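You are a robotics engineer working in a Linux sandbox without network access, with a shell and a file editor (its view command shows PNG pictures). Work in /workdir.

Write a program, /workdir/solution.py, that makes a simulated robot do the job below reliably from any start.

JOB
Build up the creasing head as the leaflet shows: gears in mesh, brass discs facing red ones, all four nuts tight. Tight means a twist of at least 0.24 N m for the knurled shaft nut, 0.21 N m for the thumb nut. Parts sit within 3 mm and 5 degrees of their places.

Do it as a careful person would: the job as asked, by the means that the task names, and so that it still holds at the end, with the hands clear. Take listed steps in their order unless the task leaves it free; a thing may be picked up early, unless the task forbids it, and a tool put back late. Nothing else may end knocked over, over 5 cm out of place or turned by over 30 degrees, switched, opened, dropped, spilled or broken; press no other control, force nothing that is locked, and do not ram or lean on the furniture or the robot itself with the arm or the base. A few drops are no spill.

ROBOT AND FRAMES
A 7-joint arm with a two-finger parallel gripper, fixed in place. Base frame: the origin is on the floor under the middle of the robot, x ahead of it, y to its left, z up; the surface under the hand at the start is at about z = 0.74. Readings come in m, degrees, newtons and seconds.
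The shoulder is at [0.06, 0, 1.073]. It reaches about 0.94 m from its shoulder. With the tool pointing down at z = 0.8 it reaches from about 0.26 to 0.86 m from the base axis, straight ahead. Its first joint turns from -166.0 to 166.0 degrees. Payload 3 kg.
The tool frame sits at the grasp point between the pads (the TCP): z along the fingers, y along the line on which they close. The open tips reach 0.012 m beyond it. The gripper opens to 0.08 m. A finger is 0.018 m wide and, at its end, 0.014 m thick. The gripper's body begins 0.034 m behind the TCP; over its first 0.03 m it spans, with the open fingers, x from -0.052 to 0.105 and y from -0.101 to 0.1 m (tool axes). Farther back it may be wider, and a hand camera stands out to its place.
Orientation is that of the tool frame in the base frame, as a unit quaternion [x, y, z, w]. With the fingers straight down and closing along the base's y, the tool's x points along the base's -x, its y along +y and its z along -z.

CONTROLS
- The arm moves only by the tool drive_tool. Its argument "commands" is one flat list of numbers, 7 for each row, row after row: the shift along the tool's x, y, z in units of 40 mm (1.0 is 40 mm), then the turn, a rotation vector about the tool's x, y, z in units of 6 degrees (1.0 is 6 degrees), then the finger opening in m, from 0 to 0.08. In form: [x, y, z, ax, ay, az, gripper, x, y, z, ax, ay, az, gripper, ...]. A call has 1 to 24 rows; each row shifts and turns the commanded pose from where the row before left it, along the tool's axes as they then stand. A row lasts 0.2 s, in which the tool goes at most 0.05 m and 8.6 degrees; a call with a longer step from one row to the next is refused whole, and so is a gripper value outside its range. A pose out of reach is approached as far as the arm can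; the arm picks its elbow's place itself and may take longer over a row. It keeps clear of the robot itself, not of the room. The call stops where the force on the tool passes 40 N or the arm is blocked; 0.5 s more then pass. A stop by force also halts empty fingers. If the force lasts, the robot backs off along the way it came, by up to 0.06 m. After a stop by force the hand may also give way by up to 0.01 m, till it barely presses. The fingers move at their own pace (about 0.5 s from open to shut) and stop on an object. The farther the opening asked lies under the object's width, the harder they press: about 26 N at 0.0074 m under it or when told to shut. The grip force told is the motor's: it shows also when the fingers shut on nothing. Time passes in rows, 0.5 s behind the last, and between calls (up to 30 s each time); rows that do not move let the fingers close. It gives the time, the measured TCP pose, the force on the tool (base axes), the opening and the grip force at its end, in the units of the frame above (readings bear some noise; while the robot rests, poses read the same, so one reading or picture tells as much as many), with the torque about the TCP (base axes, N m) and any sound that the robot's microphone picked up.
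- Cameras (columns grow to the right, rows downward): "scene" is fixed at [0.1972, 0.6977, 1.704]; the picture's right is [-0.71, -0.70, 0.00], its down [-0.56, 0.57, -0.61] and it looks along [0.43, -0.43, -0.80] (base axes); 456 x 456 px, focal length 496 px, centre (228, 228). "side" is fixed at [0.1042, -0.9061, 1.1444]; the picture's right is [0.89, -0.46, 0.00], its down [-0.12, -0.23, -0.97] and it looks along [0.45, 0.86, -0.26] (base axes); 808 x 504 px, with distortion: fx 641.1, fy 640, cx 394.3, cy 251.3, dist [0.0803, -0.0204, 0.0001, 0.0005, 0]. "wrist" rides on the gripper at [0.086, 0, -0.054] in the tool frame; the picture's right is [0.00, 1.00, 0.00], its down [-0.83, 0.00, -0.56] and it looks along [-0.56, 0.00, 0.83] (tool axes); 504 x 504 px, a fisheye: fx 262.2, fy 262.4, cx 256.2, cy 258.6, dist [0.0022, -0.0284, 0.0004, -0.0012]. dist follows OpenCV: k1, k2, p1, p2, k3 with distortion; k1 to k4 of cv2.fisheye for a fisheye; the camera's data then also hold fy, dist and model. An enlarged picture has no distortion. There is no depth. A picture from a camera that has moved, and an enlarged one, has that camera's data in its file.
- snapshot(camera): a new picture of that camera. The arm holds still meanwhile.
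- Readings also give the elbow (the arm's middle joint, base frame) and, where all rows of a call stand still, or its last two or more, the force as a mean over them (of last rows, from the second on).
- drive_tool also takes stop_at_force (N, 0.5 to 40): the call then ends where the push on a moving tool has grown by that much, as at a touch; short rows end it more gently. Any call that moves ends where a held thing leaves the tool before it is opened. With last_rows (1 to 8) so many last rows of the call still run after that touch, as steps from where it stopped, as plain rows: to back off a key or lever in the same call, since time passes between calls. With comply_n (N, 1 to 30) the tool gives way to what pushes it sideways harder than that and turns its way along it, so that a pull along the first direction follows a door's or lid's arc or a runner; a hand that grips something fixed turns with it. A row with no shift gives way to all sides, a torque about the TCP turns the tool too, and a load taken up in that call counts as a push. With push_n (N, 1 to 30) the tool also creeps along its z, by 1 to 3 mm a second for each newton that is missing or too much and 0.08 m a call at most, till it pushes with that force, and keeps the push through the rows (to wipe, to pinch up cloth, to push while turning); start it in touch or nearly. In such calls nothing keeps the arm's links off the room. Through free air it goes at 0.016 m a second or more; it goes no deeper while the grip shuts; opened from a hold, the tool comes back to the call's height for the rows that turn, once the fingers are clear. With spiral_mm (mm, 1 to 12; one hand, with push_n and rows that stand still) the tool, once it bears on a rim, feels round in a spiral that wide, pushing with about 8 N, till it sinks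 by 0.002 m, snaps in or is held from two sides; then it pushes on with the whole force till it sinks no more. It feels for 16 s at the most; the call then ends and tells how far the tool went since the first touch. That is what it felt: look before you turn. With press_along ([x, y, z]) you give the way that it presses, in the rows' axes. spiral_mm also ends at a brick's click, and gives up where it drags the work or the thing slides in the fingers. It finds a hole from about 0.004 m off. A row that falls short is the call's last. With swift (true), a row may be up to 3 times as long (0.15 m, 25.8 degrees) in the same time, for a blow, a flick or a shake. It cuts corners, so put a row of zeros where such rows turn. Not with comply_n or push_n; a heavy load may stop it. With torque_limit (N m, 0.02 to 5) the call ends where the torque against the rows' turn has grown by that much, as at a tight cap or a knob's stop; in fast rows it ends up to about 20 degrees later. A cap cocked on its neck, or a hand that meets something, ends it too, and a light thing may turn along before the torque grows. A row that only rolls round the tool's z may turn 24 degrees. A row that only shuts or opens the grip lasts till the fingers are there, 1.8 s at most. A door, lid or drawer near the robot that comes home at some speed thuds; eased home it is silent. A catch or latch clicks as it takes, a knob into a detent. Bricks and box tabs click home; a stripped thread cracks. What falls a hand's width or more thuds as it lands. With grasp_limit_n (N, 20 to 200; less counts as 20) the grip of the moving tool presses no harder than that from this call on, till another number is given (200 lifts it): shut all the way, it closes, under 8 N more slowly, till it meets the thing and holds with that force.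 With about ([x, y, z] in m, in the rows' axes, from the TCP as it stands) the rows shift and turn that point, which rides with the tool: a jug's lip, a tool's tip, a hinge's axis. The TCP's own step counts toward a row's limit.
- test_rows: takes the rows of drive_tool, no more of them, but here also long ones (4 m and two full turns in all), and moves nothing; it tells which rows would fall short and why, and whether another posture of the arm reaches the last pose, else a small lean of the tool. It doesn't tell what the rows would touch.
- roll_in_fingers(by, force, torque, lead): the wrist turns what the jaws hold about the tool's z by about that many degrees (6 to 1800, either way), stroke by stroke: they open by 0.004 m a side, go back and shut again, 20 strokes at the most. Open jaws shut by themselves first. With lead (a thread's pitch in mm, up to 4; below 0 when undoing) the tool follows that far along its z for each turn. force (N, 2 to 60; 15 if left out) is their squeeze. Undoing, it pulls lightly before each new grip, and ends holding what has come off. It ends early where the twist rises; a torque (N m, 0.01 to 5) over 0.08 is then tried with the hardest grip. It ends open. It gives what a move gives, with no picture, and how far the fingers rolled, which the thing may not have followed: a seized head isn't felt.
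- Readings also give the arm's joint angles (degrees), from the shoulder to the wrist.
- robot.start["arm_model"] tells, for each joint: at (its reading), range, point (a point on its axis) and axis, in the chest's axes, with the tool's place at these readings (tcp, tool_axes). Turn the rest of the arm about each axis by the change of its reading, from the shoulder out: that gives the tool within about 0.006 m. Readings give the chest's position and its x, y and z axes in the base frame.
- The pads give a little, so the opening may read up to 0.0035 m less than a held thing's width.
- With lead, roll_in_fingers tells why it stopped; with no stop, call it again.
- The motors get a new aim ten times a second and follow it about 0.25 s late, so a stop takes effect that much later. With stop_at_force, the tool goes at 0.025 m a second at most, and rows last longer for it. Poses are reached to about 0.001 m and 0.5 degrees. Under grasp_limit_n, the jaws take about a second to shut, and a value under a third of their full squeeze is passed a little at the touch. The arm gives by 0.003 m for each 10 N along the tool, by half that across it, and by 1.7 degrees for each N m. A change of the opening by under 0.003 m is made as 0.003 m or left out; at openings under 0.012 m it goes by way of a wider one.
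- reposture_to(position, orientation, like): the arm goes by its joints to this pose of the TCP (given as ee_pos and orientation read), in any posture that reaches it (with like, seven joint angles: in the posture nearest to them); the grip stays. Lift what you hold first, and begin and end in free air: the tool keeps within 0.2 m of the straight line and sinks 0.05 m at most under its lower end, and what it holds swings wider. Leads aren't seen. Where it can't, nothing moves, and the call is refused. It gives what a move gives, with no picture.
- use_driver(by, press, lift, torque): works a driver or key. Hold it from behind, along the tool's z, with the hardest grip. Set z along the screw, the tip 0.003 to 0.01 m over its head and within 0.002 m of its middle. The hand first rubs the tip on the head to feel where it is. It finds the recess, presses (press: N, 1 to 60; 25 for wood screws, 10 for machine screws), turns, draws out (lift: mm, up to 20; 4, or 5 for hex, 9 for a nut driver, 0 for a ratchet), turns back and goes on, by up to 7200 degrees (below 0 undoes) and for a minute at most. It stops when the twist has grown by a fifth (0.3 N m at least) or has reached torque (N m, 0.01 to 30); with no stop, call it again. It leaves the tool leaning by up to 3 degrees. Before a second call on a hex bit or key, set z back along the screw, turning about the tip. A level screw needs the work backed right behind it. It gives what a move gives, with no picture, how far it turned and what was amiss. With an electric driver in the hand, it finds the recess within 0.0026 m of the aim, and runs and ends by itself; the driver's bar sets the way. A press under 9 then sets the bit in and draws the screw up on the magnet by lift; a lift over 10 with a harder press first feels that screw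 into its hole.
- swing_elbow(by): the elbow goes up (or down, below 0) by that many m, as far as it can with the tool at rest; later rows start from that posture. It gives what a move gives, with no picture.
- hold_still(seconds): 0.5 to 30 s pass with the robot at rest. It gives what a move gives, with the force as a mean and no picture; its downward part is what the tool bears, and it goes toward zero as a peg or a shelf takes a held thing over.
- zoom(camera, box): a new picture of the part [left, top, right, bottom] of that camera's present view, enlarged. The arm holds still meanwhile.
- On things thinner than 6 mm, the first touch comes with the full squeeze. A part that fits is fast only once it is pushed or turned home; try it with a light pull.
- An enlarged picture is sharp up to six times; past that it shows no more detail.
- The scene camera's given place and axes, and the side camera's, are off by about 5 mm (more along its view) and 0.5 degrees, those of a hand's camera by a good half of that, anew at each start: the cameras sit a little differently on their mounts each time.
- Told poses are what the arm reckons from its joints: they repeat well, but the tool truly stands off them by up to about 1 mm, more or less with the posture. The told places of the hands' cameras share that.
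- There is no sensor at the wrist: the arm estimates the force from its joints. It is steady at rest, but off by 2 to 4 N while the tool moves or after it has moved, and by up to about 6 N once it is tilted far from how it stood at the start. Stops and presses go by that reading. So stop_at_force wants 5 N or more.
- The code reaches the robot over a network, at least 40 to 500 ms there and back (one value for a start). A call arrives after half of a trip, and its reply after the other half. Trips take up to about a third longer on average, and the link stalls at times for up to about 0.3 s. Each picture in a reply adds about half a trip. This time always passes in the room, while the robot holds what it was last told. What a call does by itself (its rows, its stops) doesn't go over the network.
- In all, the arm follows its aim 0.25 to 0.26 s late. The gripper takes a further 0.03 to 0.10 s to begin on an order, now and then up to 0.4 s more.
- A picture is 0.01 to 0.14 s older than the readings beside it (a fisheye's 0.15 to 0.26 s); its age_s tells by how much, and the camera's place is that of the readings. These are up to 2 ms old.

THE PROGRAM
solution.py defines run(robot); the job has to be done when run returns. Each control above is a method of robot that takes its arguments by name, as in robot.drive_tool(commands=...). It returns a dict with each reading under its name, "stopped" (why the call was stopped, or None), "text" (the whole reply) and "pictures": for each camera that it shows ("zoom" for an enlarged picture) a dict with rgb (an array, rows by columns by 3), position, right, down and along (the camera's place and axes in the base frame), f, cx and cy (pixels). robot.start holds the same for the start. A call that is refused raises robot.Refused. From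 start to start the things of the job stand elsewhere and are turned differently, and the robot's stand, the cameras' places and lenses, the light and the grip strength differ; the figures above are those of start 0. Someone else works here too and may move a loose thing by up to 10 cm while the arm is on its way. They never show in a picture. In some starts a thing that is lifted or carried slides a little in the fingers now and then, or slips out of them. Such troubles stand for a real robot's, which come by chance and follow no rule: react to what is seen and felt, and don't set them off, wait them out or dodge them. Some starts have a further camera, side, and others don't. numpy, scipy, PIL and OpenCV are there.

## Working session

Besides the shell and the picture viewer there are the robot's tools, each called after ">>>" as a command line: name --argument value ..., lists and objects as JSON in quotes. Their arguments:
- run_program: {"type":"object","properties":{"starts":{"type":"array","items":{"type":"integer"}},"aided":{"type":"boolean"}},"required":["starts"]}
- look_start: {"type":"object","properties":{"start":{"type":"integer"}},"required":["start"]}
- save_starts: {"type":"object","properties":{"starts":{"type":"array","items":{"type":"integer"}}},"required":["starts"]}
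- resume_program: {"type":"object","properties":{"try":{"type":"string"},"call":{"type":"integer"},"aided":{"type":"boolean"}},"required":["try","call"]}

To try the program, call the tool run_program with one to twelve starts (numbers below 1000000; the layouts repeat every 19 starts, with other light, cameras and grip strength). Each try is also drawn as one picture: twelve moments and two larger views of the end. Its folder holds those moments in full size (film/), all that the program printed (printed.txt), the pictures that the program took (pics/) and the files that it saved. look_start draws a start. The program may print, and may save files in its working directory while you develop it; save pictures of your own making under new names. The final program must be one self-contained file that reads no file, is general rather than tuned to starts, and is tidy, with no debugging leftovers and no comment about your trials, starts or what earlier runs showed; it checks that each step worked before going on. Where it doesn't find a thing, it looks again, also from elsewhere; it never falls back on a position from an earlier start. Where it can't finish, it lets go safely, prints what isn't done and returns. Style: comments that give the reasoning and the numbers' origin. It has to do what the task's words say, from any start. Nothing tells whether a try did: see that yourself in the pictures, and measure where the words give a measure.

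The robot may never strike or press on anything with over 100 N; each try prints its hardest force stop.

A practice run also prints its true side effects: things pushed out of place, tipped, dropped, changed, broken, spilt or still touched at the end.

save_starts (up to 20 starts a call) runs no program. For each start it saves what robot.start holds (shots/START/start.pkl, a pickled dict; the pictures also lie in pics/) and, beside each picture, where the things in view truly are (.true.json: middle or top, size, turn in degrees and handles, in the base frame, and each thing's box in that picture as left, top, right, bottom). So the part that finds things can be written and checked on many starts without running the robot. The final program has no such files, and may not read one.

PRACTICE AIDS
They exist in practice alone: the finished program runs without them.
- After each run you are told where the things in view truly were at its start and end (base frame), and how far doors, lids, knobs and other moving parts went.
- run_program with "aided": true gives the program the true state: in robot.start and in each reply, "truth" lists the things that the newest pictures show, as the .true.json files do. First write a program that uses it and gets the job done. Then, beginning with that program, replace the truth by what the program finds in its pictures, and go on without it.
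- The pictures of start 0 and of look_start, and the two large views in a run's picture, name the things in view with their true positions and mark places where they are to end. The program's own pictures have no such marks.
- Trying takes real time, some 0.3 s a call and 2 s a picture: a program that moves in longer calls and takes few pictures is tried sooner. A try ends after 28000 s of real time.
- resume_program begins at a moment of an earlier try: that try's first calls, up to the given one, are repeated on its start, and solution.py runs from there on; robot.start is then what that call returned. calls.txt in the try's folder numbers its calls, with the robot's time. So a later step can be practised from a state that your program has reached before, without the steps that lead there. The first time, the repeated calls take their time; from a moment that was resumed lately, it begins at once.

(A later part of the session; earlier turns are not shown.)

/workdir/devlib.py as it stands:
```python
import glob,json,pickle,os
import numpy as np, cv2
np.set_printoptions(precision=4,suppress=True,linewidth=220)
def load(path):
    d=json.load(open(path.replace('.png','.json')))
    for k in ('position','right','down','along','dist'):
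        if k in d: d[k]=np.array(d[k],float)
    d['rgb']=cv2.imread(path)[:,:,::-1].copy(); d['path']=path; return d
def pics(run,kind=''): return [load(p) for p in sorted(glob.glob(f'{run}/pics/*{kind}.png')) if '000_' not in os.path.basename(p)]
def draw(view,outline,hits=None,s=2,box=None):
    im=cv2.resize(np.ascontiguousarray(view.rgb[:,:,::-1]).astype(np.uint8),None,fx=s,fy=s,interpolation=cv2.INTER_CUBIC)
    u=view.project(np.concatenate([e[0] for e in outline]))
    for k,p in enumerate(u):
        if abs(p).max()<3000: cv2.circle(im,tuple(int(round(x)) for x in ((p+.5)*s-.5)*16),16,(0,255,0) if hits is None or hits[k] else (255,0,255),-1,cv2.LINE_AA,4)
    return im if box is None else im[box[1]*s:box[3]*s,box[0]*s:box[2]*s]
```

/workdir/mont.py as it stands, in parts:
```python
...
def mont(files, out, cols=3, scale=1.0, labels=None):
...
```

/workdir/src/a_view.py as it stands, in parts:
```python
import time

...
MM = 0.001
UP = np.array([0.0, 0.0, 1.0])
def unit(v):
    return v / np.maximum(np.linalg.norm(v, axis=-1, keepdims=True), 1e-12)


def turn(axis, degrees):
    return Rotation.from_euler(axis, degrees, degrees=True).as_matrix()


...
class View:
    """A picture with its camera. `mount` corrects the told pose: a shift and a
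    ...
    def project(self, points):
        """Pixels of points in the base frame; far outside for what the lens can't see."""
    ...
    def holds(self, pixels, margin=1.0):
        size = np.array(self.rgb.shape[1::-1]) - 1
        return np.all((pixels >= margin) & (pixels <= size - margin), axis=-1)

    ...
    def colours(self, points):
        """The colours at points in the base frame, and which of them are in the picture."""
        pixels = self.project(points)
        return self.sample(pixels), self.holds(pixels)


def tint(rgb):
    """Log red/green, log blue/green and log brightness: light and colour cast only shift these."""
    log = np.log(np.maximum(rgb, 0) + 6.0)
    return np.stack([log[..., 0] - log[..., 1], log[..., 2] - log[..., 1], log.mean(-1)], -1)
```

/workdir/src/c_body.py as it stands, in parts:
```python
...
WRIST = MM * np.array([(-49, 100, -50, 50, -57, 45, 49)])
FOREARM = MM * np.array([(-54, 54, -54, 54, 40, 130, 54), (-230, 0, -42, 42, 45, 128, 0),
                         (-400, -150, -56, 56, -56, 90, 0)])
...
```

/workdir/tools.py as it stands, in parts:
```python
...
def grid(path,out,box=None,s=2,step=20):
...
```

View /workdir/v/a.png

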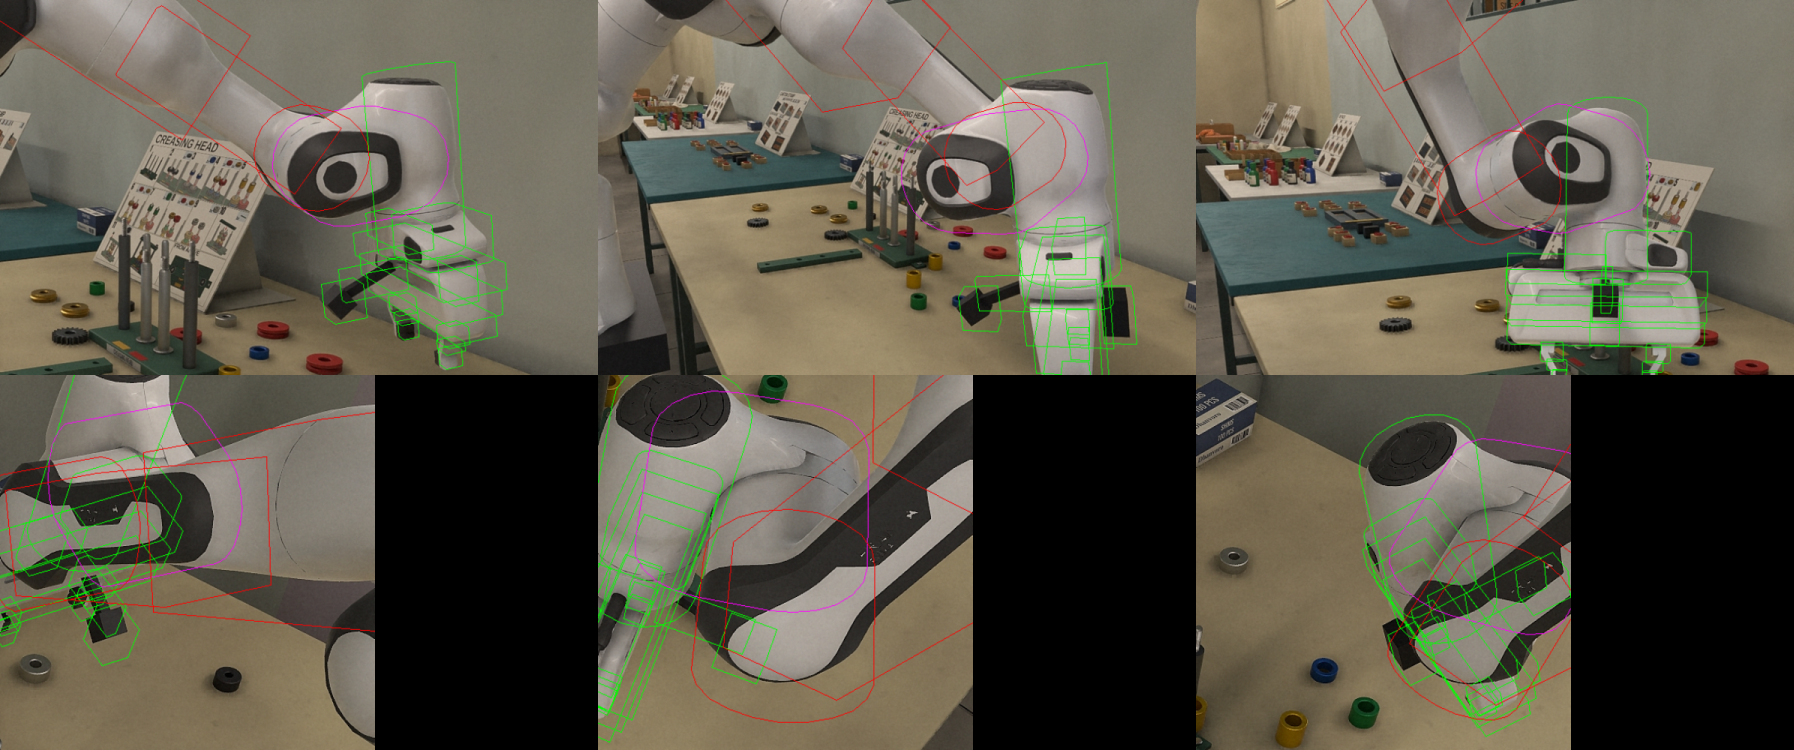

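View /workdir/v/b.png

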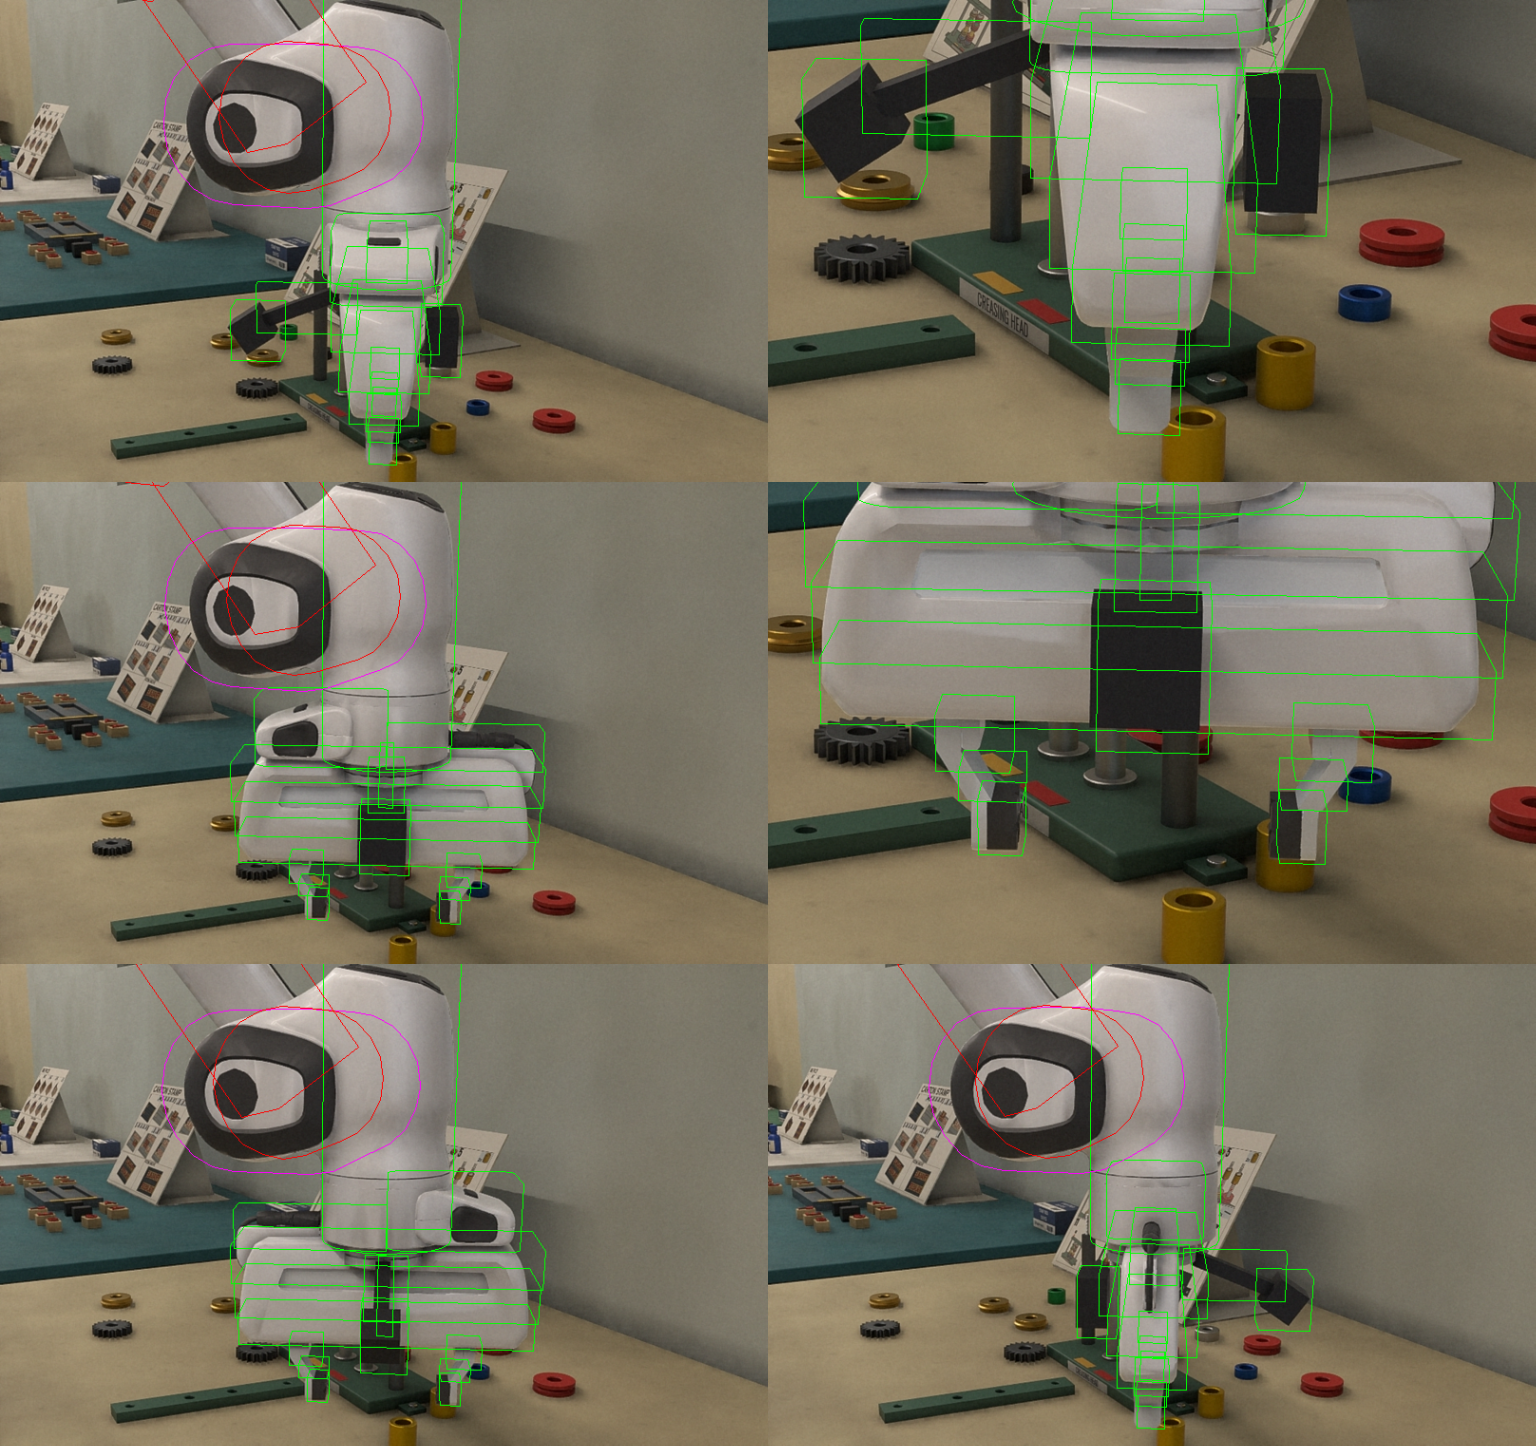

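```bash
cd /workdir && sed -i 's/FOREARM = MM \* np.array(\[(-54, 54, -54, 54, 40, 130, 54), (-230, 0, -42, 42, 45, 128, 0),/FOREARM = MM * np.array([(-49, 49, -49, 49, 40, 130, 49), (-230, 0, -40, 40, 45, 128, 0),/' src/c_body.py && cat > t_col.py <<'EOF'
from devlib import *; from mont import mont
for f in ('a_view',): exec(open(f'src/{f}.py').read())
cal=pickle.load(open('cal.pkl','rb'))
def truth(n):
    T={}
    for f in glob.glob(f'shots/{n}/pics/*.true.json'):
        for t in json.load(open(f))['things']: T[(t['name'],round(t['centre'][0],2),round(t['centre'][1],2))]=t
    return list(T.values())
if __name__=='__main__':
  D={}
  for n in range(19):
    q=cal[n]; T=truth(n)
    for p in pics(f'surv/{n}','wrist'):
        v=View(p,q[:6])
        for t in T:
            if 'bar' in t['name']: continue
            c=np.array(t['centre']); r=t['size'][0]/2; h=t['size'][2]; a=np.linspace(0,6.28,24); U=np.c_[np.cos(a),np.sin(a),0*a]
            d=c-v.eye
            if np.hypot(*d[:2])>0.3 or abs((turn('z',-q[9])@(c-q[6:9]))[0])<0.12 and abs((turn('z',-q[9])@(c-q[6:9]))[1])<0.18: continue
            px=v.project(c)
            if px[1]>300 or not v.holds(px,40): continue
            top=np.median(tint(v.colours(c+h/2*UP+U*(r*0.5+0.0045))[0]),0); tab=np.median(tint(v.colours(c-h/2*UP+U*(r+0.03))[0]),0)
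            sh=np.percentile(tint(v.colours(c-h/2*UP+U*(r+0.004))[0])-tab,[50],axis=0)[0]
            D.setdefault(t['name'],[]).append(top-tab); D.setdefault('shadow',[]).append(sh); D.setdefault('table',[]).append(tab)
  for k,x in D.items(): print(f'{k:22s}',len(x),*np.percentile(x,[0,5,50,95,100],axis=0).T.round(2))
EOF
python3 t_col.py
```

```text
short blue spacer      59 [-0.64 -0.6  -0.5  -0.24 -0.07] [0.21 0.51 0.72 0.81 0.81] [-1.14 -0.96 -0.77 -0.44 -0.02]
shadow                 451 [-0.06 -0.02  0.01  0.06  0.09] [-0.05 -0.03  0.01  0.03  0.18] [-0.7  -0.42 -0.26 -0.17 -0.09]
table                  451 [0.02 0.04 0.12 0.16 0.16] [-0.34 -0.33 -0.27 -0.22 -0.2 ] [4.4  4.63 4.87 5.06 5.16]
long yellow spacer     46 [0.08 0.09 0.13 0.16 0.17] [-1.49 -1.37 -0.9  -0.7  -0.59] [-0.72 -0.65 -0.43 -0.01  0.09]
medium green spacer    52 [-1.01 -0.94 -0.72 -0.5  -0.36] [-0.44 -0.41 -0.32 -0.25 -0.22] [-1.15 -1.02 -0.83 -0.39 -0.27]
drive gear             84 [-0.12 -0.11 -0.09 -0.07 -0.06] [0.17 0.18 0.22 0.25 0.27] [-0.94 -0.83 -0.43 -0.01  0.19]
brass creasing disc    78 [-0.05  0.06  0.15  0.17  0.19] [-0.71 -0.66 -0.58 -0.4  -0.12] [-0.98 -0.86 -0.53  0.12  0.38]
red grooved disc       107 [0.47 0.76 1.06 1.12 1.14] [0.05 0.07 0.1  0.17 0.18] [-0.83 -0.8  -0.71 -0.46 -0.32]
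knurled shaft nut      25 [-0.1  -0.08 -0.06 -0.05 -0.04] [0.09 0.09 0.13 0.21 0.23] [-0.47 -0.43 -0.29  0.34  0.37]
```

```bash
cd /workdir && cat > src/d_things.py <<'EOF'


# ---------------------------------------------------------------- the things of the job
@dataclass(frozen=True)
class Kind:
    """A kind of part. `colour` bounds its tint, less the table's: from, to for each channel."""
    name: str
    radius: float
    height: float
    bore: float
    colour: tuple


# Sizes and tints as measured in the hand camera's pictures. Shadows change the first two
# channels by under 0.05, so they pass for none of these.
GEAR = Kind("drive gear", 27.5 * MM, 12 * MM, 8.5 * MM, (-0.25, 0.03, 0.11, 0.42, -1.5, 0.9))
BLUE = Kind("short blue spacer", 14 * MM, 12 * MM, 8.5 * MM, (-2, -0.15, 0.38, 2, -3, 2))
YELLOW = Kind("long yellow spacer", 14 * MM, 28 * MM, 8.5 * MM, (-0.05, 0.4, -3, -0.55, -3, 2))
GREEN = Kind("medium green spacer", 14 * MM, 20 * MM, 8.5 * MM, (-2, -0.3, -2, -0.12, -3, 2))
BRASS = Kind("brass disc", 24.5 * MM, 14 * MM, 8.5 * MM, (-0.03, 0.4, -1.1, -0.22, -3, 2))
RED = Kind("red disc", 24.5 * MM, 14 * MM, 8.5 * MM, (0.45, 3, -0.3, 0.5, -3, 2))
SHAFT_NUT = Kind("shaft nut", 17 * MM, 14 * MM, 6.2 * MM, (-0.2, 0.03, 0.05, 0.4, -0.9, 1.0))
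THUMB_NUT = Kind("thumb nut", 13.5 * MM, 14 * MM, 4.2 * MM, (-0.3, 0.08, 0.07, 0.5, -4, -0.7))
BAR = Kind("bridge bar", 15 * MM, 12 * MM, 5 * MM, (-0.7, -0.2, -0.1, 0.25, -3, 2))
RINGS = (GEAR, BLUE, YELLOW, GREEN, BRASS, RED, SHAFT_NUT, THUMB_NUT)
BAR_HALF = 110 * MM
BORES = 2

# The base, in its own frame: y along the row of uprights towards the yellow label, x away
# from the labels, z up from the table.
PLATE_HALF, PLATE_TOP = np.array([50 * MM, 115 * MM]), 15.5 * MM
TAB_HALF, TAB_TOP = np.array([11 * MM, 138 * MM]), 8 * MM
SHAFT_Y, SHAFT_RADIUS, WASHER_TOP, SHAFT_TOP = 25 * MM, 8 * MM, 19.5 * MM, 174 * MM
POST_Y, POST_RADIUS, POST_TOP, STUD_RADIUS, STUD_TOP = 92 * MM, 9 * MM, 159 * MM, 4 * MM, 186 * MM


@dataclass
class Part:
    """A part on the table: the middle of its underside, and for the bar its direction.
    `doubt` is how far off the place may be."""
    kind: Kind
    place: np.ndarray
    doubt: float
    yaw: float = 0.0


class Base:
    def __init__(self, origin, yaw):
        self.origin, self.yaw, self.axes = np.array(origin, float), yaw, turn("z", yaw)

    def at(self, x, y, z):
        return self.origin + np.stack(np.broadcast_arrays(x, y, z), -1) @ self.axes.T

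    def local(self, points):
        return (points - self.origin) @ self.axes

    def hides(self, eye, points, stack_top):
        """Which points lie on the base or behind it, as seen from `eye`."""
        eye, points = self.local(eye), self.local(points)
        rays = points - eye
        hidden = np.zeros(points.shape[:-1], bool)
        for z in (0.0, PLATE_TOP):
            foot = np.abs(eye + rays * ((z - eye[2]) / rays[..., 2:]))[..., :2] - 2 * MM
            hidden |= np.all(foot < PLATE_HALF, -1) | np.all(foot < TAB_HALF, -1)
        columns = [(POST_Y, POST_RADIUS + 1 * MM, STUD_TOP), (SHAFT_Y, SHAFT_RADIUS, SHAFT_TOP),
                   (SHAFT_Y, RED.radius + 1 * MM, stack_top)]
        flat = rays[..., :2]
        for y, radius, top in columns:
            for side in (-1, 1):
                offset = np.array([0, side * y]) - eye[:2]
                share = flat @ offset / np.maximum(np.sum(flat ** 2, -1), 1e-9)
                share = np.clip(share, (top - eye[2]) / rays[..., 2], 1)
                hidden |= np.linalg.norm(flat * share[..., None] - offset, axis=-1) < radius + 2 * MM
        return hidden


def floor_grid(x, y, z):
    gx, gy = np.meshgrid(x, y, indexing="ij")
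    return np.stack([gx, gy, np.full_like(gx, z)], -1)


def hand_hides(eye, points, place, axes, opening):
    """Which points the palm or a finger covers in the hand camera's picture."""
    eye, rays = (eye - place) @ axes, (points - eye) @ axes
    back = np.maximum(-rays[..., 0], 1e-6)
    hidden = eye[2] + rays[..., 2] * (eye[0] - 23 * MM) / back < -30 * MM
    for x in (-12 * MM, 12 * MM):
        y, z = (eye[k] + rays[..., k] * (eye[0] - x) / back for k in (1, 2))
        outside = np.abs(y) - opening / 2
        hidden |= (z < 14 * MM) & (outside > -4 * MM) & (outside < np.clip(24 * MM - z, 17 * MM, 31 * MM))
    return hidden


def likeness(kind, tints):
    """0 to 1: how well the tints lie within the kind's bounds, with soft borders."""
    low, high = np.array(kind.colour[::2], np.float32), np.array(kind.colour[1::2], np.float32)
    inside = np.minimum(tints - low, high - tints) / np.float32([0.06, 0.06, 0.3])
    return np.clip(inside.min(-1) + 0.5, 0, 1)


def annulus(inner, outer, step):
    reach = np.arange(-np.ceil(outer / step), np.ceil(outer / step) + 1) * step
    radius = np.hypot(*np.meshgrid(reach, reach))
    kernel = np.clip(np.minimum(radius - inner, outer - radius) / step + 0.5, 0, 1)
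    return np.float32(kernel / kernel.sum())


class Plan:
    """A picture redrawn as seen from straight above, in tints less the table's own."""
    STEP = 2 * MM

    def __init__(self, view, middle, half, hides):
        self.view = view
        span = np.arange(-half, half, self.STEP)
        # At half a part's height its outline lies evenly round its middle from any direction.
        self.grid = floor_grid(middle[0] + span, middle[1] + span, middle[2] + 7 * MM)
        rgb, seen = view.colours(self.grid)
        rays = unit(self.grid - view.eye)
        self.seen = seen & (rays @ view.axes[2] > 0.56) & (rays[..., 2] < -0.36) & ~hides(self.grid)
        self.tints = cv2.GaussianBlur(tint(rgb), (0, 0), 0.6)
        # The table fills most of the picture below the hand; its light varies from place to place.
        steep = self.seen & (rays[..., 2] < -0.7)
        usual = np.median(self.tints[steep if steep.any() else self.seen], 0)
        table = np.float32(self.seen & self.like_table(self.tints - usual, 0.07))
        share = cv2.blur(table, (61, 61))[..., None]
        self.tints -= (cv2.blur(self.tints * table[..., None], (61, 61)) + 0.01 * usual) / (share + 0.01)
        self.table = self.seen & self.like_table(self.tints, 0.06)

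    @staticmethod
    def like_table(tints, slack):
        return np.all(np.abs(tints[..., :2]) < slack, -1) & (np.abs(tints[..., 2]) < 0.7)

    def mean(self, values, kernel):
        """The mean over the kernel's seen cells, and their share."""
        seen = np.float32(self.seen)
        share = cv2.filter2D(seen, -1, kernel, borderType=cv2.BORDER_CONSTANT)
        total = cv2.filter2D(np.float32(values) * seen, -1, kernel, borderType=cv2.BORDER_CONSTANT)
        return total / np.maximum(share, 0.05), share

    def rings(self):
        """The rings in view: a ring of the kind's colour, with table round it."""
        found = []
        for kind in RINGS:
            like = likeness(kind, self.tints)
            inner, share = self.mean(like, annulus(kind.bore + 2 * MM, 0.88 * kind.radius, self.STEP))
            outer, _ = self.mean(like, annulus(kind.radius + 2 * MM, kind.radius + 8 * MM, self.STEP))
            table, _ = self.mean(self.table, annulus(kind.radius + 8 * MM, kind.radius + 20 * MM, self.STEP))
            score = cv2.GaussianBlur((inner - 1.3 * outer) * np.clip(share / 0.7, 0, 1), (0, 0), 0.8)
            peaks = (score == cv2.dilate(score, np.ones((11, 11)))) & (score > 0.36) & (table > 0.4)
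            found += [(score[i, j], kind, self.grid[i, j], share[i, j]) for i, j in np.argwhere(peaks)]
        best = []
        for score, kind, place, share in sorted(found, key=lambda item: -item[0] * item[1].radius ** 0.5):
            if all(np.linalg.norm(place - other[2]) > 0.75 * (kind.radius + other[1].radius) for other in best):
                best.append((score, kind, place, share))
        return best
EOF
sed -i 's/^import time$/import time\nfrom dataclasses import dataclass/' src/a_view.py
cat > t_det.py <<'EOF'
from devlib import *; from mont import mont
for f in ('a_view','b_edges','c_body','d_things'): exec(open(f'src/{f}.py').read())
import sys
from t_col import truth
cal=pickle.load(open('cal.pkl','rb'))
MP=np.array([0.0862,0,-0.0541]); MA=Rotation.from_matrix([[0,1,0],[-0.8268,0,-0.5626],[-0.5626,0,0.8268]]).as_matrix()
NM={'drive gear':GEAR,'short blue spacer':BLUE,'long yellow spacer':YELLOW,'medium green spacer':GREEN,'brass creasing disc':BRASS,'red grooved disc':RED,'knurled shaft nut':SHAFT_NUT,'bridge bar':BAR}
def plan(v,base,w=0.08,top=0.02):
    axes=v.told_axes.T@MA; place=v.told_eye-axes@MP
    mid=v.eye+v.axes[2]*[1,1,0]*0.25; mid[2]=0.74
    return Plan(v,mid,0.5,lambda P: base.hides(v.eye,P,top)|hand_hides(v.eye,P,place,axes,w))
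if __name__=='__main__':
  ims=[]
  for n in map(int,sys.argv[1:]):
    q=cal[n]; base=Base([*q[6:8],0.74],q[9]); T=truth(n); got={}; extra=[]; t0=time.time()
    for k,p in enumerate(pics(f'surv/{n}','wrist')):
        v=View(p,q[:6]); P=plan(v,base)
        im=np.clip(P.view.colours(P.grid)[0][...,::-1]*np.where(P.seen,1.2,0.5)[...,None],0,255).astype(np.uint8).copy()
        for s,kind,pl,sh in P.rings():
            d=[np.hypot(*(pl-t['centre'])[:2]) for t in T]; j=int(np.argmin(d))
            if d[j]<0.02 and NM[T[j]['name']] is kind: got.setdefault(j,[]).append((k,d[j],s)); col=(0,255,0)
            else: extra.append((k,kind.name,pl[:2].round(3),round(float(s),2),T[j]['name'] if d[j]<0.03 else '')); col=(255,0,255)
            ij=((pl-P.grid[0,0])/P.STEP).astype(int); cv2.circle(im,(ij[1],ij[0]),int(kind.radius/P.STEP)+2,col,1); cv2.putText(im,kind.name[:3]+f'{s:.1f}',(ij[1]+8,ij[0]-8),0,0.35,col)
        if k<3: ims.append(im)
    miss=[(T[j]['name'],T[j]['centre'][:2]) for j in range(len(T)) if j not in got and 'bar' not in T[j]['name']]
    cl=[]
    for e in extra:
        for c in cl:
            if c[0][1]==e[1] and np.linalg.norm(c[0][2]-e[2])<0.02: c.append(e); break
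        else: cl.append([e])
    print(n,f'{time.time()-t0:.1f}s worst best-err {max(min(x[1] for x in g) for g in got.values())*1000:.1f} max {max(x[1] for g in got.values() for x in g)*1000:.1f} MISS',miss)
    print('    ','; '.join(f"{c[0][1]}{c[0][2]}x{len(c)}:{max(e[3] for e in c)}{'!'+c[0][4] if c[0][4] else ''}" for c in cl))
  mont(ims[:6],'v/a.png',3,1)
EOF
python3 t_det.py $(seq 0 18)
```

```text
0 7.6s worst best-err 5.9 max 18.2 MISS []
     shaft nut[0.838 0.131]x7:0.93; thumb nut[ 0.652 -0.461]x2:0.82; drive gear[0.974 0.041]x1:0.49; drive gear[ 0.976 -0.451]x2:0.42; brass disc[ 0.408 -0.611]x1:0.36; thumb nut[0.732 0.268]x5:0.92; drive gear[ 0.976 -0.194]x1:0.45; shaft nut[ 0.964 -0.446]x1:0.5; drive gear[1.054 0.256]x1:0.36; shaft nut[0.844 0.25 ]x1:0.43; drive gear[0.978 0.067]x1:0.5; drive gear[1.054 0.169]x1:0.4; drive gear[ 0.901 -0.27 ]x1:0.46; drive gear[0.853 0.212]x2:0.41; thumb nut[ 0.505 -0.312]x1:0.43; drive gear[ 1.093 -0.428]x1:0.58; drive gear[ 1.001 -0.148]x1:0.37; drive gear[0.855 0.384]x1:0.5; shaft nut[0.839 0.286]x1:0.39; thumb nut[0.465 0.394]x1:0.39; shaft nut[0.849 0.196]x1:0.58; thumb nut[ 0.323 -0.148]x1:0.56; shaft nut[ 0.227 -0.438]x1:0.49; thumb nut[0.327 0.236]x1:0.52
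1 7.6s worst best-err 6.3 max 18.6 MISS []
     shaft nut[0.551 0.395]x4:0.91; thumb nut[0.689 0.365]x3:0.85; long yellow spacer[ 0.857 -0.045]x1:0.54!long yellow spacer; shaft nut[0.901 0.039]x3:0.63; thumb nut[ 0.628 -0.407]x4:0.85; drive gear[ 1.028 -0.267]x1:0.54; drive gear[ 1.026 -0.487]x2:0.38; drive gear[ 1.032 -0.515]x1:0.78; drive gear[ 1.026 -0.011]x1:0.58; thumb nut[0.738 0.235]x1:0.51!drive gear; shaft nut[0.902 0.085]x1:0.41; thumb nut[ 0.939 -0.331]x1:0.55; shaft nut[0.901 0.161]x1:0.48; drive gear[1.124 0.475]x1:0.52; drive gear[ 1.14  -0.481]x1:0.47; drive gear[ 1.05  -0.213]x1:0.46; drive gear[0.914 0.049]x2:0.45; shaft nut[0.689 0.372]x2:0.74; drive gear[0.907 0.336]x1:0.49; brass disc[0.535 0.496]x1:0.41; shaft nut[0.275 0.034]x1:0.46; shaft nut[0.901 0.436]x1:0.38; thumb nut[0.261 0.008]x1:0.42; thumb nut[0.363 0.198]x1:0.63; thumb nut[ 0.365 -0.202]x1:0.6
2 7.8s worst best-err 6.0 max 19.0 MISS []
     shaft nut[0.634 0.002]x7:0.92; thumb nut[ 0.578 -0.11 ]x6:0.93; thumb nut[ 0.774 -0.258]x7:0.93; drive gear[0.962 0.336]x1:0.43; shaft nut[ 0.961 -0.692]x1:0.7; drive gear[ 0.963 -0.464]x1:0.54; drive gear[1.049 0.042]x1:0.39; drive gear[ 0.966 -0.707]x2:0.73; drive gear[ 0.962 -0.187]x1:0.54; shaft nut[ 0.858 -0.105]x1:0.39; thumb nut[ 0.902 -0.526]x1:0.67; shaft nut[ 0.862 -0.048]x1:0.51; shaft nut[ 0.956 -0.746]x1:0.5; thumb nut[ 0.482 -0.56 ]x1:0.45; shaft nut[ 0.86  -0.168]x2:0.57; thumb nut[ 0.996 -0.404]x1:0.59; drive gear[ 0.87 -0.16]x2:0.39; shaft nut[ 1.076 -0.69 ]x1:0.36; drive gear[ 0.2   -0.162]x1:0.56; shaft nut[ 0.576 -0.104]x1:0.68; thumb nut[0.864 0.14 ]x1:0.69; long yellow spacer[0.786 0.01 ]x1:0.63!long yellow spacer; thumb nut[ 0.318 -0.415]x1:0.73; thumb nut[0.316 0.003]x1:0.71
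3 7.1s worst best-err 6.0 max 17.5 MISS []
     thumb nut[ 0.898 -0.014]x5:0.89; drive gear[0.95  0.138]x1:0.57; drive gear[ 0.948 -0.36 ]x1:0.56; thumb nut[0.634 0.348]x5:0.93; shaft nut[0.76  0.222]x6:0.94; drive gear[ 0.946 -0.106]x1:0.58; shaft nut[ 0.958 -0.338]x1:0.47; drive gear[ 0.885 -0.154]x1:0.48; shaft nut[0.845 0.314]x1:0.43; shaft nut[0.865 0.19 ]x2:0.44; drive gear[ 0.972 -0.06 ]x1:0.55; drive gear[ 0.978 -0.352]x1:0.46; shaft nut[0.556 0.46 ]x1:0.5!drive gear; drive gear[0.872 0.198]x1:0.37; shaft nut[0.635 0.35 ]x2:0.74; drive gear[0.851 0.368]x1:0.39; drive gear[1.093 0.16 ]x1:0.37; shaft nut[0.827 0.474]x1:0.38; drive gear[0.342 0.357]x1:0.37; thumb nut[ 0.32  -0.047]x1:0.5; shaft nut[ 0.226 -0.339]x1:0.41
4 6.6s worst best-err 4.3 max 19.8 MISS []
     thumb nut[0.451 0.021]x7:0.9; drive gear[0.955 0.077]x2:0.62; thumb nut[ 0.655 -0.391]x3:0.86; drive gear[ 0.955 -0.437]x1:0.59; shaft nut[0.753 0.101]x6:0.93; drive gear[ 0.957 -0.177]x1:0.53; shaft nut[0.833 0.235]x2:0.43; shaft nut[0.837 0.175]x3:0.63; drive gear[0.836 0.566]x1:0.38; drive gear[1.095 0.079]x1:0.45; drive gear[ 0.903 -0.245]x1:0.44; shaft nut[ 0.963 -0.477]x1:0.47; drive gear[0.913 0.187]x1:0.37; drive gear[ 0.983 -0.132]x1:0.48; shaft nut[ 1.077 -0.426]x1:0.58; long yellow spacer[0.763 0.388]x2:0.59!long yellow spacer; drive gear[0.837 0.392]x1:0.49; shaft nut[0.829 0.294]x1:0.43; shaft nut[0.383 0.342]x1:0.71!drive gear; medium green spacer[ 0.375 -0.364]x1:0.6!medium green spacer; shaft nut[0.227 0.554]x1:0.51; drive gear[0.323 0.266]x1:0.4; thumb nut[ 0.311 -0.148]x1:0.56
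5 6.5s worst best-err 5.2 max 16.9 MISS []
     shaft nut[0.472 0.328]x4:0.9; drive gear[0.996 0.096]x2:0.64; thumb nut[0.558 0.384]x3:0.86; drive gear[1.108 0.252]x1:0.39; drive gear[ 0.994 -0.166]x1:0.6; thumb nut[ 0.404 -0.194]x3:0.87; brass disc[0.802 0.198]x1:0.43!long yellow spacer; drive gear[ 0.999 -0.418]x1:0.54; drive gear[ 0.909 -0.213]x1:0.67!knurled shaft nut; shaft nut[0.905 0.261]x1:0.6; shaft nut[ 0.275 -0.001]x1:0.51; drive gear[ 1.022 -0.12 ]x1:0.5; drive gear[ 1.03  -0.404]x1:0.48; drive gear[1.028 0.292]x1:0.46; shaft nut[ 1.064 -0.398]x1:0.37; shaft nut[0.557 0.389]x1:0.7; drive gear[1.141 0.107]x1:0.38; shaft nut[0.889 0.311]x1:0.44; shaft nut[0.869 0.379]x1:0.38; shaft nut[0.273 0.105]x1:0.37; shaft nut[0.629 0.25 ]x1:0.61!drive gear; thumb nut[ 0.379 -0.096]x1:0.66; thumb nut[0.387 0.298]x1:0.49
6 6.6s worst best-err 7.7 max 14.5 MISS []
     thumb nut[ 0.763 -0.506]x4:0.88; drive gear[ 1.005 -0.506]x2:0.6; drive gear[ 1.005 -0.028]x1:0.58; brass disc[ 0.457 -0.662]x1:0.41; shaft nut[0.698 0.334]x4:0.89; thumb nut[0.84  0.202]x5:0.9; drive gear[ 1.008 -0.252]x1:0.5; drive gear[1.098 0.064]x1:0.44; long yellow spacer[0.828 0.442]x2:0.58!long yellow spacer; shaft nut[1.118 0.006]x1:0.39; drive gear[ 0.938 -0.316]x1:0.43; drive gear[ 0.258 -0.292]x1:0.37; shaft nut[0.89  0.172]x1:0.43; shaft nut[0.884 0.046]x2:0.4; drive gear[ 1.026 -0.497]x1:0.55; drive gear[ 1.136 -0.479]x1:0.55; drive gear[ 1.04  -0.203]x1:0.48; thumb nut[ 1.058 -0.495]x1:0.38; drive gear[0.913 0.321]x1:0.43; shaft nut[0.275 0.033]x1:0.5; thumb nut[0.265 0.007]x1:0.56; brass disc[0.821 0.451]x1:0.4!long yellow spacer; shaft nut[1.017 0.297]x1:0.38; thumb nut[ 0.374 -0.187]x1:0.62; long yellow spacer[ 0.442 -0.351]x1:0.57!long yellow spacer; shaft nut[0.278 0.483]x1:0.49; thumb nut[0.378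 0.189]x1:0.48; shaft nut[ 0.274 -0.487]x1:0.36
7 6.7s worst best-err 3.3 max 18.3 MISS []
     shaft nut[0.65  0.473]x3:0.92; thumb nut[0.632 0.357]x3:0.89; drive gear[0.974 0.041]x2:0.61; thumb nut[ 0.517 -0.353]x3:0.88; drive gear[ 0.971 -0.221]x1:0.55; shaft nut[ 0.963 -0.443]x2:0.51; drive gear[ 0.975 -0.464]x1:0.84; long yellow spacer[0.781 0.204]x1:0.37!long yellow spacer; shaft nut[ 0.512 -0.36 ]x1:0.67; thumb nut[ 0.886 -0.278]x1:0.68; drive gear[1.094 0.06 ]x1:0.4; shaft nut[0.862 0.216]x1:0.42; thumb nut[ 0.472 -0.31 ]x1:0.43; drive gear[ 0.999 -0.171]x1:0.46; long yellow spacer[0.755 0.359]x2:0.61!long yellow spacer; shaft nut[ 1.007 -0.443]x1:0.42; drive gear[0.646 0.478]x2:0.61; shaft nut[0.632 0.364]x2:0.76; shaft nut[0.85  0.402]x1:0.45; shaft nut[0.858 0.29 ]x1:0.37; thumb nut[0.208 0.08 ]x1:0.36; thumb nut[0.32 0.27]x1:0.68; thumb nut[ 0.316 -0.142]x1:0.66; shaft nut[ 0.224 -0.436]x1:0.5
8 7.6s worst best-err 6.4 max 18.2 MISS []
     shaft nut[0.474 0.238]x7:0.93; drive gear[0.96  0.172]x2:0.64; thumb nut[0.752 0.07 ]x6:0.92; drive gear[ 0.956 -0.352]x1:0.52; thumb nut[ 0.734 -0.036]x5:0.92; shaft nut[ 0.966 -0.344]x2:0.6; drive gear[ 0.96  -0.096]x1:0.46; long yellow spacer[ 0.686 -0.256]x3:0.59!long yellow spacer; drive gear[0.972 0.292]x1:0.39; shaft nut[0.826 0.346]x1:0.43; drive gear[ 0.637 -0.076]x1:0.59!knurled shaft nut; drive gear[ 0.909 -0.152]x1:0.46; shaft nut[ 0.961 -0.388]x1:0.53; thumb nut[ 0.992 -0.036]x1:0.63; shaft nut[ 1.076 -0.336]x1:0.51; shaft nut[ 0.906 -0.006]x1:0.44!short blue spacer; shaft nut[ 1.01  -0.346]x1:0.39; thumb nut[0.851 0.489]x1:0.59; shaft nut[0.877 0.693]x1:0.43; thumb nut[0.209 0.187]x1:0.43; drive gear[0.834 0.311]x1:0.39
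9 7.2s worst best-err 3.5 max 17.7 MISS []
     shaft nut[0.666 0.343]x6:0.92; drive gear[1.018 0.079]x1:0.62; thumb nut[ 0.574 -0.047]x7:0.93; thumb nut[0.714 0.551]x2:0.84; drive gear[ 1.018 -0.184]x1:0.52; thumb nut[0.808 0.25 ]x1:0.56!drive gear; shaft nut[ 1.01  -0.384]x2:0.48; drive gear[ 1.026 -0.417]x1:0.6; drive gear[1.022 0.099]x1:0.5; shaft nut[0.824 0.235]x1:0.57!drive gear; thumb nut[ 0.932 -0.232]x1:0.61; shaft nut[0.272 0.   ]x1:0.51; shaft nut[0.918 0.252]x1:0.43; drive gear[ 1.041 -0.128]x1:0.42; shaft nut[ 1.059 -0.394]x1:0.44; shaft nut[0.714 0.561]x1:0.77; drive gear[0.922 0.437]x1:0.4; brass disc[0.506 0.347]x1:0.38!long yellow spacer; shaft nut[0.27  0.119]x1:0.39; shaft nut[0.92  0.567]x1:0.39; long yellow spacer[0.502 0.337]x1:0.6!long yellow spacer; thumb nut[ 0.354 -0.097]x1:0.39
10 9.2s worst best-err 6.7 max 18.1 MISS []
     drive gear[ 1.023 -0.616]x2:0.85; thumb nut[ 0.613 -0.488]x4:0.89; drive gear[ 1.019 -0.108]x2:0.61; shaft nut[0.672 0.186]x4:0.9; thumb nut[0.678 0.254]x2:0.86; drive gear[ 1.01 -0.37]x1:0.56; shaft nut[ 1.006 -0.596]x1:0.55; drive gear[0.924 0.052]x4:0.59; drive gear[0.914 0.232]x2:0.55; drive gear[0.9   0.426]x1:0.53; drive gear[ 0.946 -0.418]x1:0.38; shaft nut[0.68 0.26]x3:0.79; drive gear[ 1.04 -0.32]x1:0.47; shaft nut[1.076 0.05 ]x1:0.43; drive gear[0.679 0.188]x1:0.62; brass disc[0.747 0.164]x1:0.41!long yellow spacer; shaft nut[0.909 0.128]x1:0.49; shaft nut[ 0.273 -0.002]x1:0.46; thumb nut[0.369 0.107]x1:0.58; shaft nut[ 0.275 -0.591]x1:0.46; shaft nut[ 0.743 -0.501]x1:0.43!short blue spacer; thumb nut[ 0.363 -0.299]x1:0.48
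11 8.9s worst best-err 3.4 max 15.7 MISS []
     shaft nut[0.538 0.255]x4:0.9; thumb nut[0.658 0.205]x3:0.91; thumb nut[ 0.854 -0.139]x7:0.93; long yellow spacer[ 0.662 -0.225]x1:0.6!long yellow spacer; drive gear[ 0.967 -0.334]x1:0.54; shaft nut[ 0.961 -0.54 ]x1:0.52; drive gear[ 0.968 -0.063]x1:0.54; drive gear[ 0.976 -0.569]x1:0.54; thumb nut[ 0.882 -0.375]x1:0.63; shaft nut[0.852 0.111]x1:0.44; shaft nut[0.86  0.007]x2:0.6; drive gear[ 0.989 -0.279]x1:0.4; drive gear[ 0.985 -0.551]x1:0.39; drive gear[0.869 0.017]x2:0.38; shaft nut[0.848 0.282]x1:0.53; shaft nut[0.854 0.172]x1:0.37; shaft nut[0.657 0.211]x1:0.78; thumb nut[ 0.321 -0.249]x1:0.72; thumb nut[0.321 0.163]x1:0.51
12 7.8s worst best-err 3.8 max 19.4 MISS []
     shaft nut[0.41  0.379]x4:0.9; thumb nut[0.68  0.405]x4:0.9; long yellow spacer[ 0.908 -0.001]x2:0.55!long yellow spacer; thumb nut[ 0.46  -0.233]x3:0.9; shaft nut[ 0.962 -0.343]x2:0.62; thumb nut[ 0.962 -0.089]x1:0.4; drive gear[0.95  0.158]x1:0.57; drive gear[ 0.956 -0.354]x1:0.38; shaft nut[0.766 0.252]x1:0.43!drive gear; thumb nut[0.778 0.226]x1:0.45!drive gear; shaft nut[ 1.072 -0.314]x1:0.37; drive gear[ 0.594 -0.327]x1:0.51!knurled shaft nut; shaft nut[0.868 0.309]x1:0.53; shaft nut[ 0.958 -0.389]x1:0.5; drive gear[ 0.898 -0.147]x1:0.39; thumb nut[ 0.494 -0.195]x1:0.5; shaft nut[ 1.075 -0.337]x1:0.59; thumb nut[ 0.989 -0.041]x1:0.58; shaft nut[0.755 0.377]x1:0.44!drive gear; thumb nut[ 1.005 -0.349]x1:0.38; drive gear[0.881 0.206]x1:0.37; thumb nut[0.847 0.484]x1:0.53; thumb nut[0.447 0.482]x1:0.5; shaft nut[0.679 0.41 ]x1:0.73; thumb nut[ 0.321 -0.056]x1:0.72; thumb nut[0.323 0.346]x1:0.58
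13 7.6s worst best-err 5.7 max 19.0 MISS []
     thumb nut[ 0.369 -0.085]x3:0.91; drive gear[0.965 0.167]x1:0.63; drive gear[ 0.965 -0.351]x2:0.57; long yellow spacer[0.629 0.341]x1:0.57!long yellow spacer; long yellow spacer[0.913 0.095]x4:0.6!long yellow spacer; shaft nut[0.707 0.351]x1:0.5!drive gear; shaft nut[0.863 0.263]x1:0.38; shaft nut[0.555 0.569]x4:0.92; thumb nut[0.747 0.219]x6:0.93; drive gear[ 0.965 -0.095]x1:0.47; drive gear[ 0.975 -0.331]x1:0.42; shaft nut[1.075 0.175]x1:0.37; shaft nut[ 1.075 -0.049]x1:0.37; thumb nut[0.953 0.679]x1:0.38; drive gear[ 0.91  -0.148]x1:0.47; shaft nut[ 0.962 -0.386]x1:0.6; thumb nut[ 0.502 -0.198]x1:0.62; shaft nut[0.86  0.314]x1:0.44; shaft nut[0.87  0.202]x2:0.42; thumb nut[0.212 0.104]x1:0.37; drive gear[ 1.094 -0.329]x1:0.45; drive gear[ 0.992 -0.045]x1:0.37; drive gear[0.88  0.209]x2:0.41; thumb nut[0.848 0.491]x1:0.63; thumb nut[0.212 0.183]x1:0.62; thumb nut[0.324 0.344]x1:0.62; shaft nut[0.226 0.644]x1:0.41; thumb nut[ 0.322 -0.058]x1:0.4
14 8.6s worst best-err 8.9 max 17.9 MISS []
     shaft nut[0.735 0.243]x7:0.92; thumb nut[0.835 0.015]x7:0.89; drive gear[0.953 0.121]x1:0.39; shaft nut[ 0.96  -0.339]x1:0.72; thumb nut[0.51  0.401]x3:0.85; shaft nut[0.849 0.589]x1:0.38; thumb nut[ 0.871 -0.176]x1:0.54; shaft nut[0.861 0.312]x1:0.42; shaft nut[0.871 0.198]x2:0.55; thumb nut[ 0.491 -0.188]x1:0.46; drive gear[ 0.978 -0.345]x1:0.53; shaft nut[ 1.072 -0.343]x1:0.61; long yellow spacer[0.786 0.503]x2:0.58!long yellow spacer; long yellow spacer[ 0.918 -0.179]x1:0.57!long yellow spacer; drive gear[0.878 0.205]x2:0.41; shaft nut[1.01  0.639]x1:0.42; thumb nut[ 0.996 -0.055]x1:0.36; shaft nut[0.507 0.406]x1:0.49; thumb nut[0.861 0.474]x1:0.51; shaft nut[0.993 0.454]x1:0.37; thumb nut[ 0.324 -0.034]x1:0.47; shaft nut[0.594 0.344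]x1:0.37!drive gear
15 7.9s worst best-err 7.6 max 18.4 MISS []
     drive gear[ 0.967 -0.463]x1:0.84; thumb nut[ 0.427 -0.241]x3:0.87; drive gear[0.961 0.055]x1:0.61; shaft nut[0.757 0.249]x6:0.91; shaft nut[0.473 0.259]x1:0.57; shaft nut[0.875 0.165]x1:0.37; thumb nut[0.472 0.249]x4:0.92; drive gear[ 0.96  -0.217]x1:0.57; shaft nut[ 0.96  -0.439]x2:0.58; drive gear[0.914 0.509]x1:0.38; drive gear[0.957 0.575]x1:0.57; thumb nut[ 0.476 -0.309]x1:0.63; drive gear[ 0.898 -0.259]x1:0.43; shaft nut[0.874 0.201]x1:0.47; shaft nut[0.88  0.083]x1:0.39; drive gear[ 0.984 -0.164]x1:0.46; thumb nut[ 1.008 -0.45 ]x1:0.4; medium green spacer[0.776 0.476]x1:0.6!medium green spacer; drive gear[0.868 0.382]x1:0.43; long yellow spacer[ 0.425 -0.053]x1:0.61!long yellow spacer; thumb nut[0.313 0.255]x1:0.55; thumb nut[ 0.307 -0.157]x1:0.47
16 7.8s worst best-err 4.3 max 19.6 MISS []
     shaft nut[0.639 0.638]x2:0.89; thumb nut[0.617 0.424]x2:0.9; thumb nut[0.481 0.018]x4:0.91; drive gear[0.971 0.7  ]x1:0.44; drive gear[0.845 0.178]x2:0.4; long yellow spacer[ 0.545 -0.038]x1:0.53!long yellow spacer; shaft nut[ 0.963 -0.345]x1:0.63; thumb nut[ 0.975 -0.095]x1:0.67; brass disc[0.739 0.059]x1:0.43!long yellow spacer; drive gear[1.051 0.183]x1:0.39; shaft nut[0.835 0.167]x3:0.58; drive gear[0.964 0.175]x1:0.56; thumb nut[ 0.97  -0.355]x1:0.57; shaft nut[0.474 0.014]x3:0.73; shaft nut[ 0.958 -0.394]x1:0.58; thumb nut[ 0.91  -0.178]x1:0.61; shaft nut[0.836 0.316]x1:0.41; thumb nut[ 0.488 -0.21 ]x1:0.46; medium green spacer[ 0.51 -0.31]x2:0.6!medium green spacer; shaft nut[0.617 0.431]x3:0.83; drive gear[ 0.981 -0.351]x1:0.49; thumb nut[ 0.999 -0.051]x1:0.66; shaft nut[ 1.075 -0.345]x1:0.53; shaft nut[0.681 0.324]x1:0.63!drive gear; drive gear[0.637 0.646]x1:0.49; shaft nut[0.831 0.488]x1:0.48;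 shaft nut[0.831 0.564]x1:0.38; shaft nut[0.833 0.294]x1:0.37; thumb nut[ 0.306 -0.073]x1:0.48; thumb nut[0.316 0.353]x1:0.47
17 6.7s worst best-err 8.2 max 18.5 MISS []
     shaft nut[ 0.775 -0.06 ]x6:0.93; long yellow spacer[ 0.601 -0.342]x1:0.58!long yellow spacer; shaft nut[ 0.779 -0.378]x1:0.39!short blue spacer; thumb nut[ 0.407 -0.3  ]x4:0.91; thumb nut[ 0.805 -0.156]x5:0.92; drive gear[ 1.005 -0.398]x1:0.49; long yellow spacer[0.757 0.234]x3:0.61!long yellow spacer; drive gear[ 1.001 -0.137]x1:0.54; drive gear[ 1.005 -0.655]x1:0.51; shaft nut[0.671 0.101]x1:0.57!drive gear; shaft nut[ 0.873 -0.071]x3:0.47; thumb nut[ 0.907 -0.478]x1:0.64; shaft nut[0.873 0.028]x1:0.4; drive gear[ 1.093 -0.618]x1:0.42; shaft nut[ 1.031 -0.336]x1:0.51; shaft nut[ 0.797 -0.394]x1:0.44!short blue spacer; thumb nut[0.869 0.221]x1:0.64; thumb nut[0.307 0.06 ]x1:0.71; shaft nut[0.229 0.344]x1:0.5; thumb nut[ 0.305 -0.348]x1:0.53; shaft nut[ 0.225 -0.63 ]x1:0.46
18 7.2s worst best-err 4.2 max 16.9 MISS []
     shaft nut[ 0.38  -0.522]x7:0.91; thumb nut[ 0.494 -0.424]x5:0.92; drive gear[ 0.634 -0.764]x1:0.57; shaft nut[ 0.928 -0.328]x1:0.45; thumb nut[-0.014 -0.671]x3:0.9; drive gear[ 0.448 -0.945]x1:0.59; drive gear[ 0.69  -0.629]x1:0.36; shaft nut[ 0.806 -0.467]x1:0.4; drive gear[ 0.267 -1.126]x1:0.64; drive gear[ 0.619 -0.784]x1:0.61; shaft nut[ 0.605 -0.282]x1:0.61!drive gear; shaft nut[ 0.671 -0.63 ]x1:0.49; long yellow spacer[ 0.585 -0.332]x1:0.54!long yellow spacer; drive gear[ 0.386 -0.945]x1:0.39; shaft nut[-0.092 -0.937]x1:0.44; drive gear[ 0.505 -0.939]x1:0.52; shaft nut[ 0.797 -0.733]x1:0.41; shaft nut[ 0.729 -0.563]x2:0.43; shaft nut[ 0.496 -0.421]x1:0.66; drive gear[ 0.794 -0.499]x1:0.49; brass disc[ 0.578 -0.325]x1:0.49!long yellow spacer; drive gear[ 0.356 -0.213]x1:0.42;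 thumb nut[ 0.06  -0.481]x1:0.51
```

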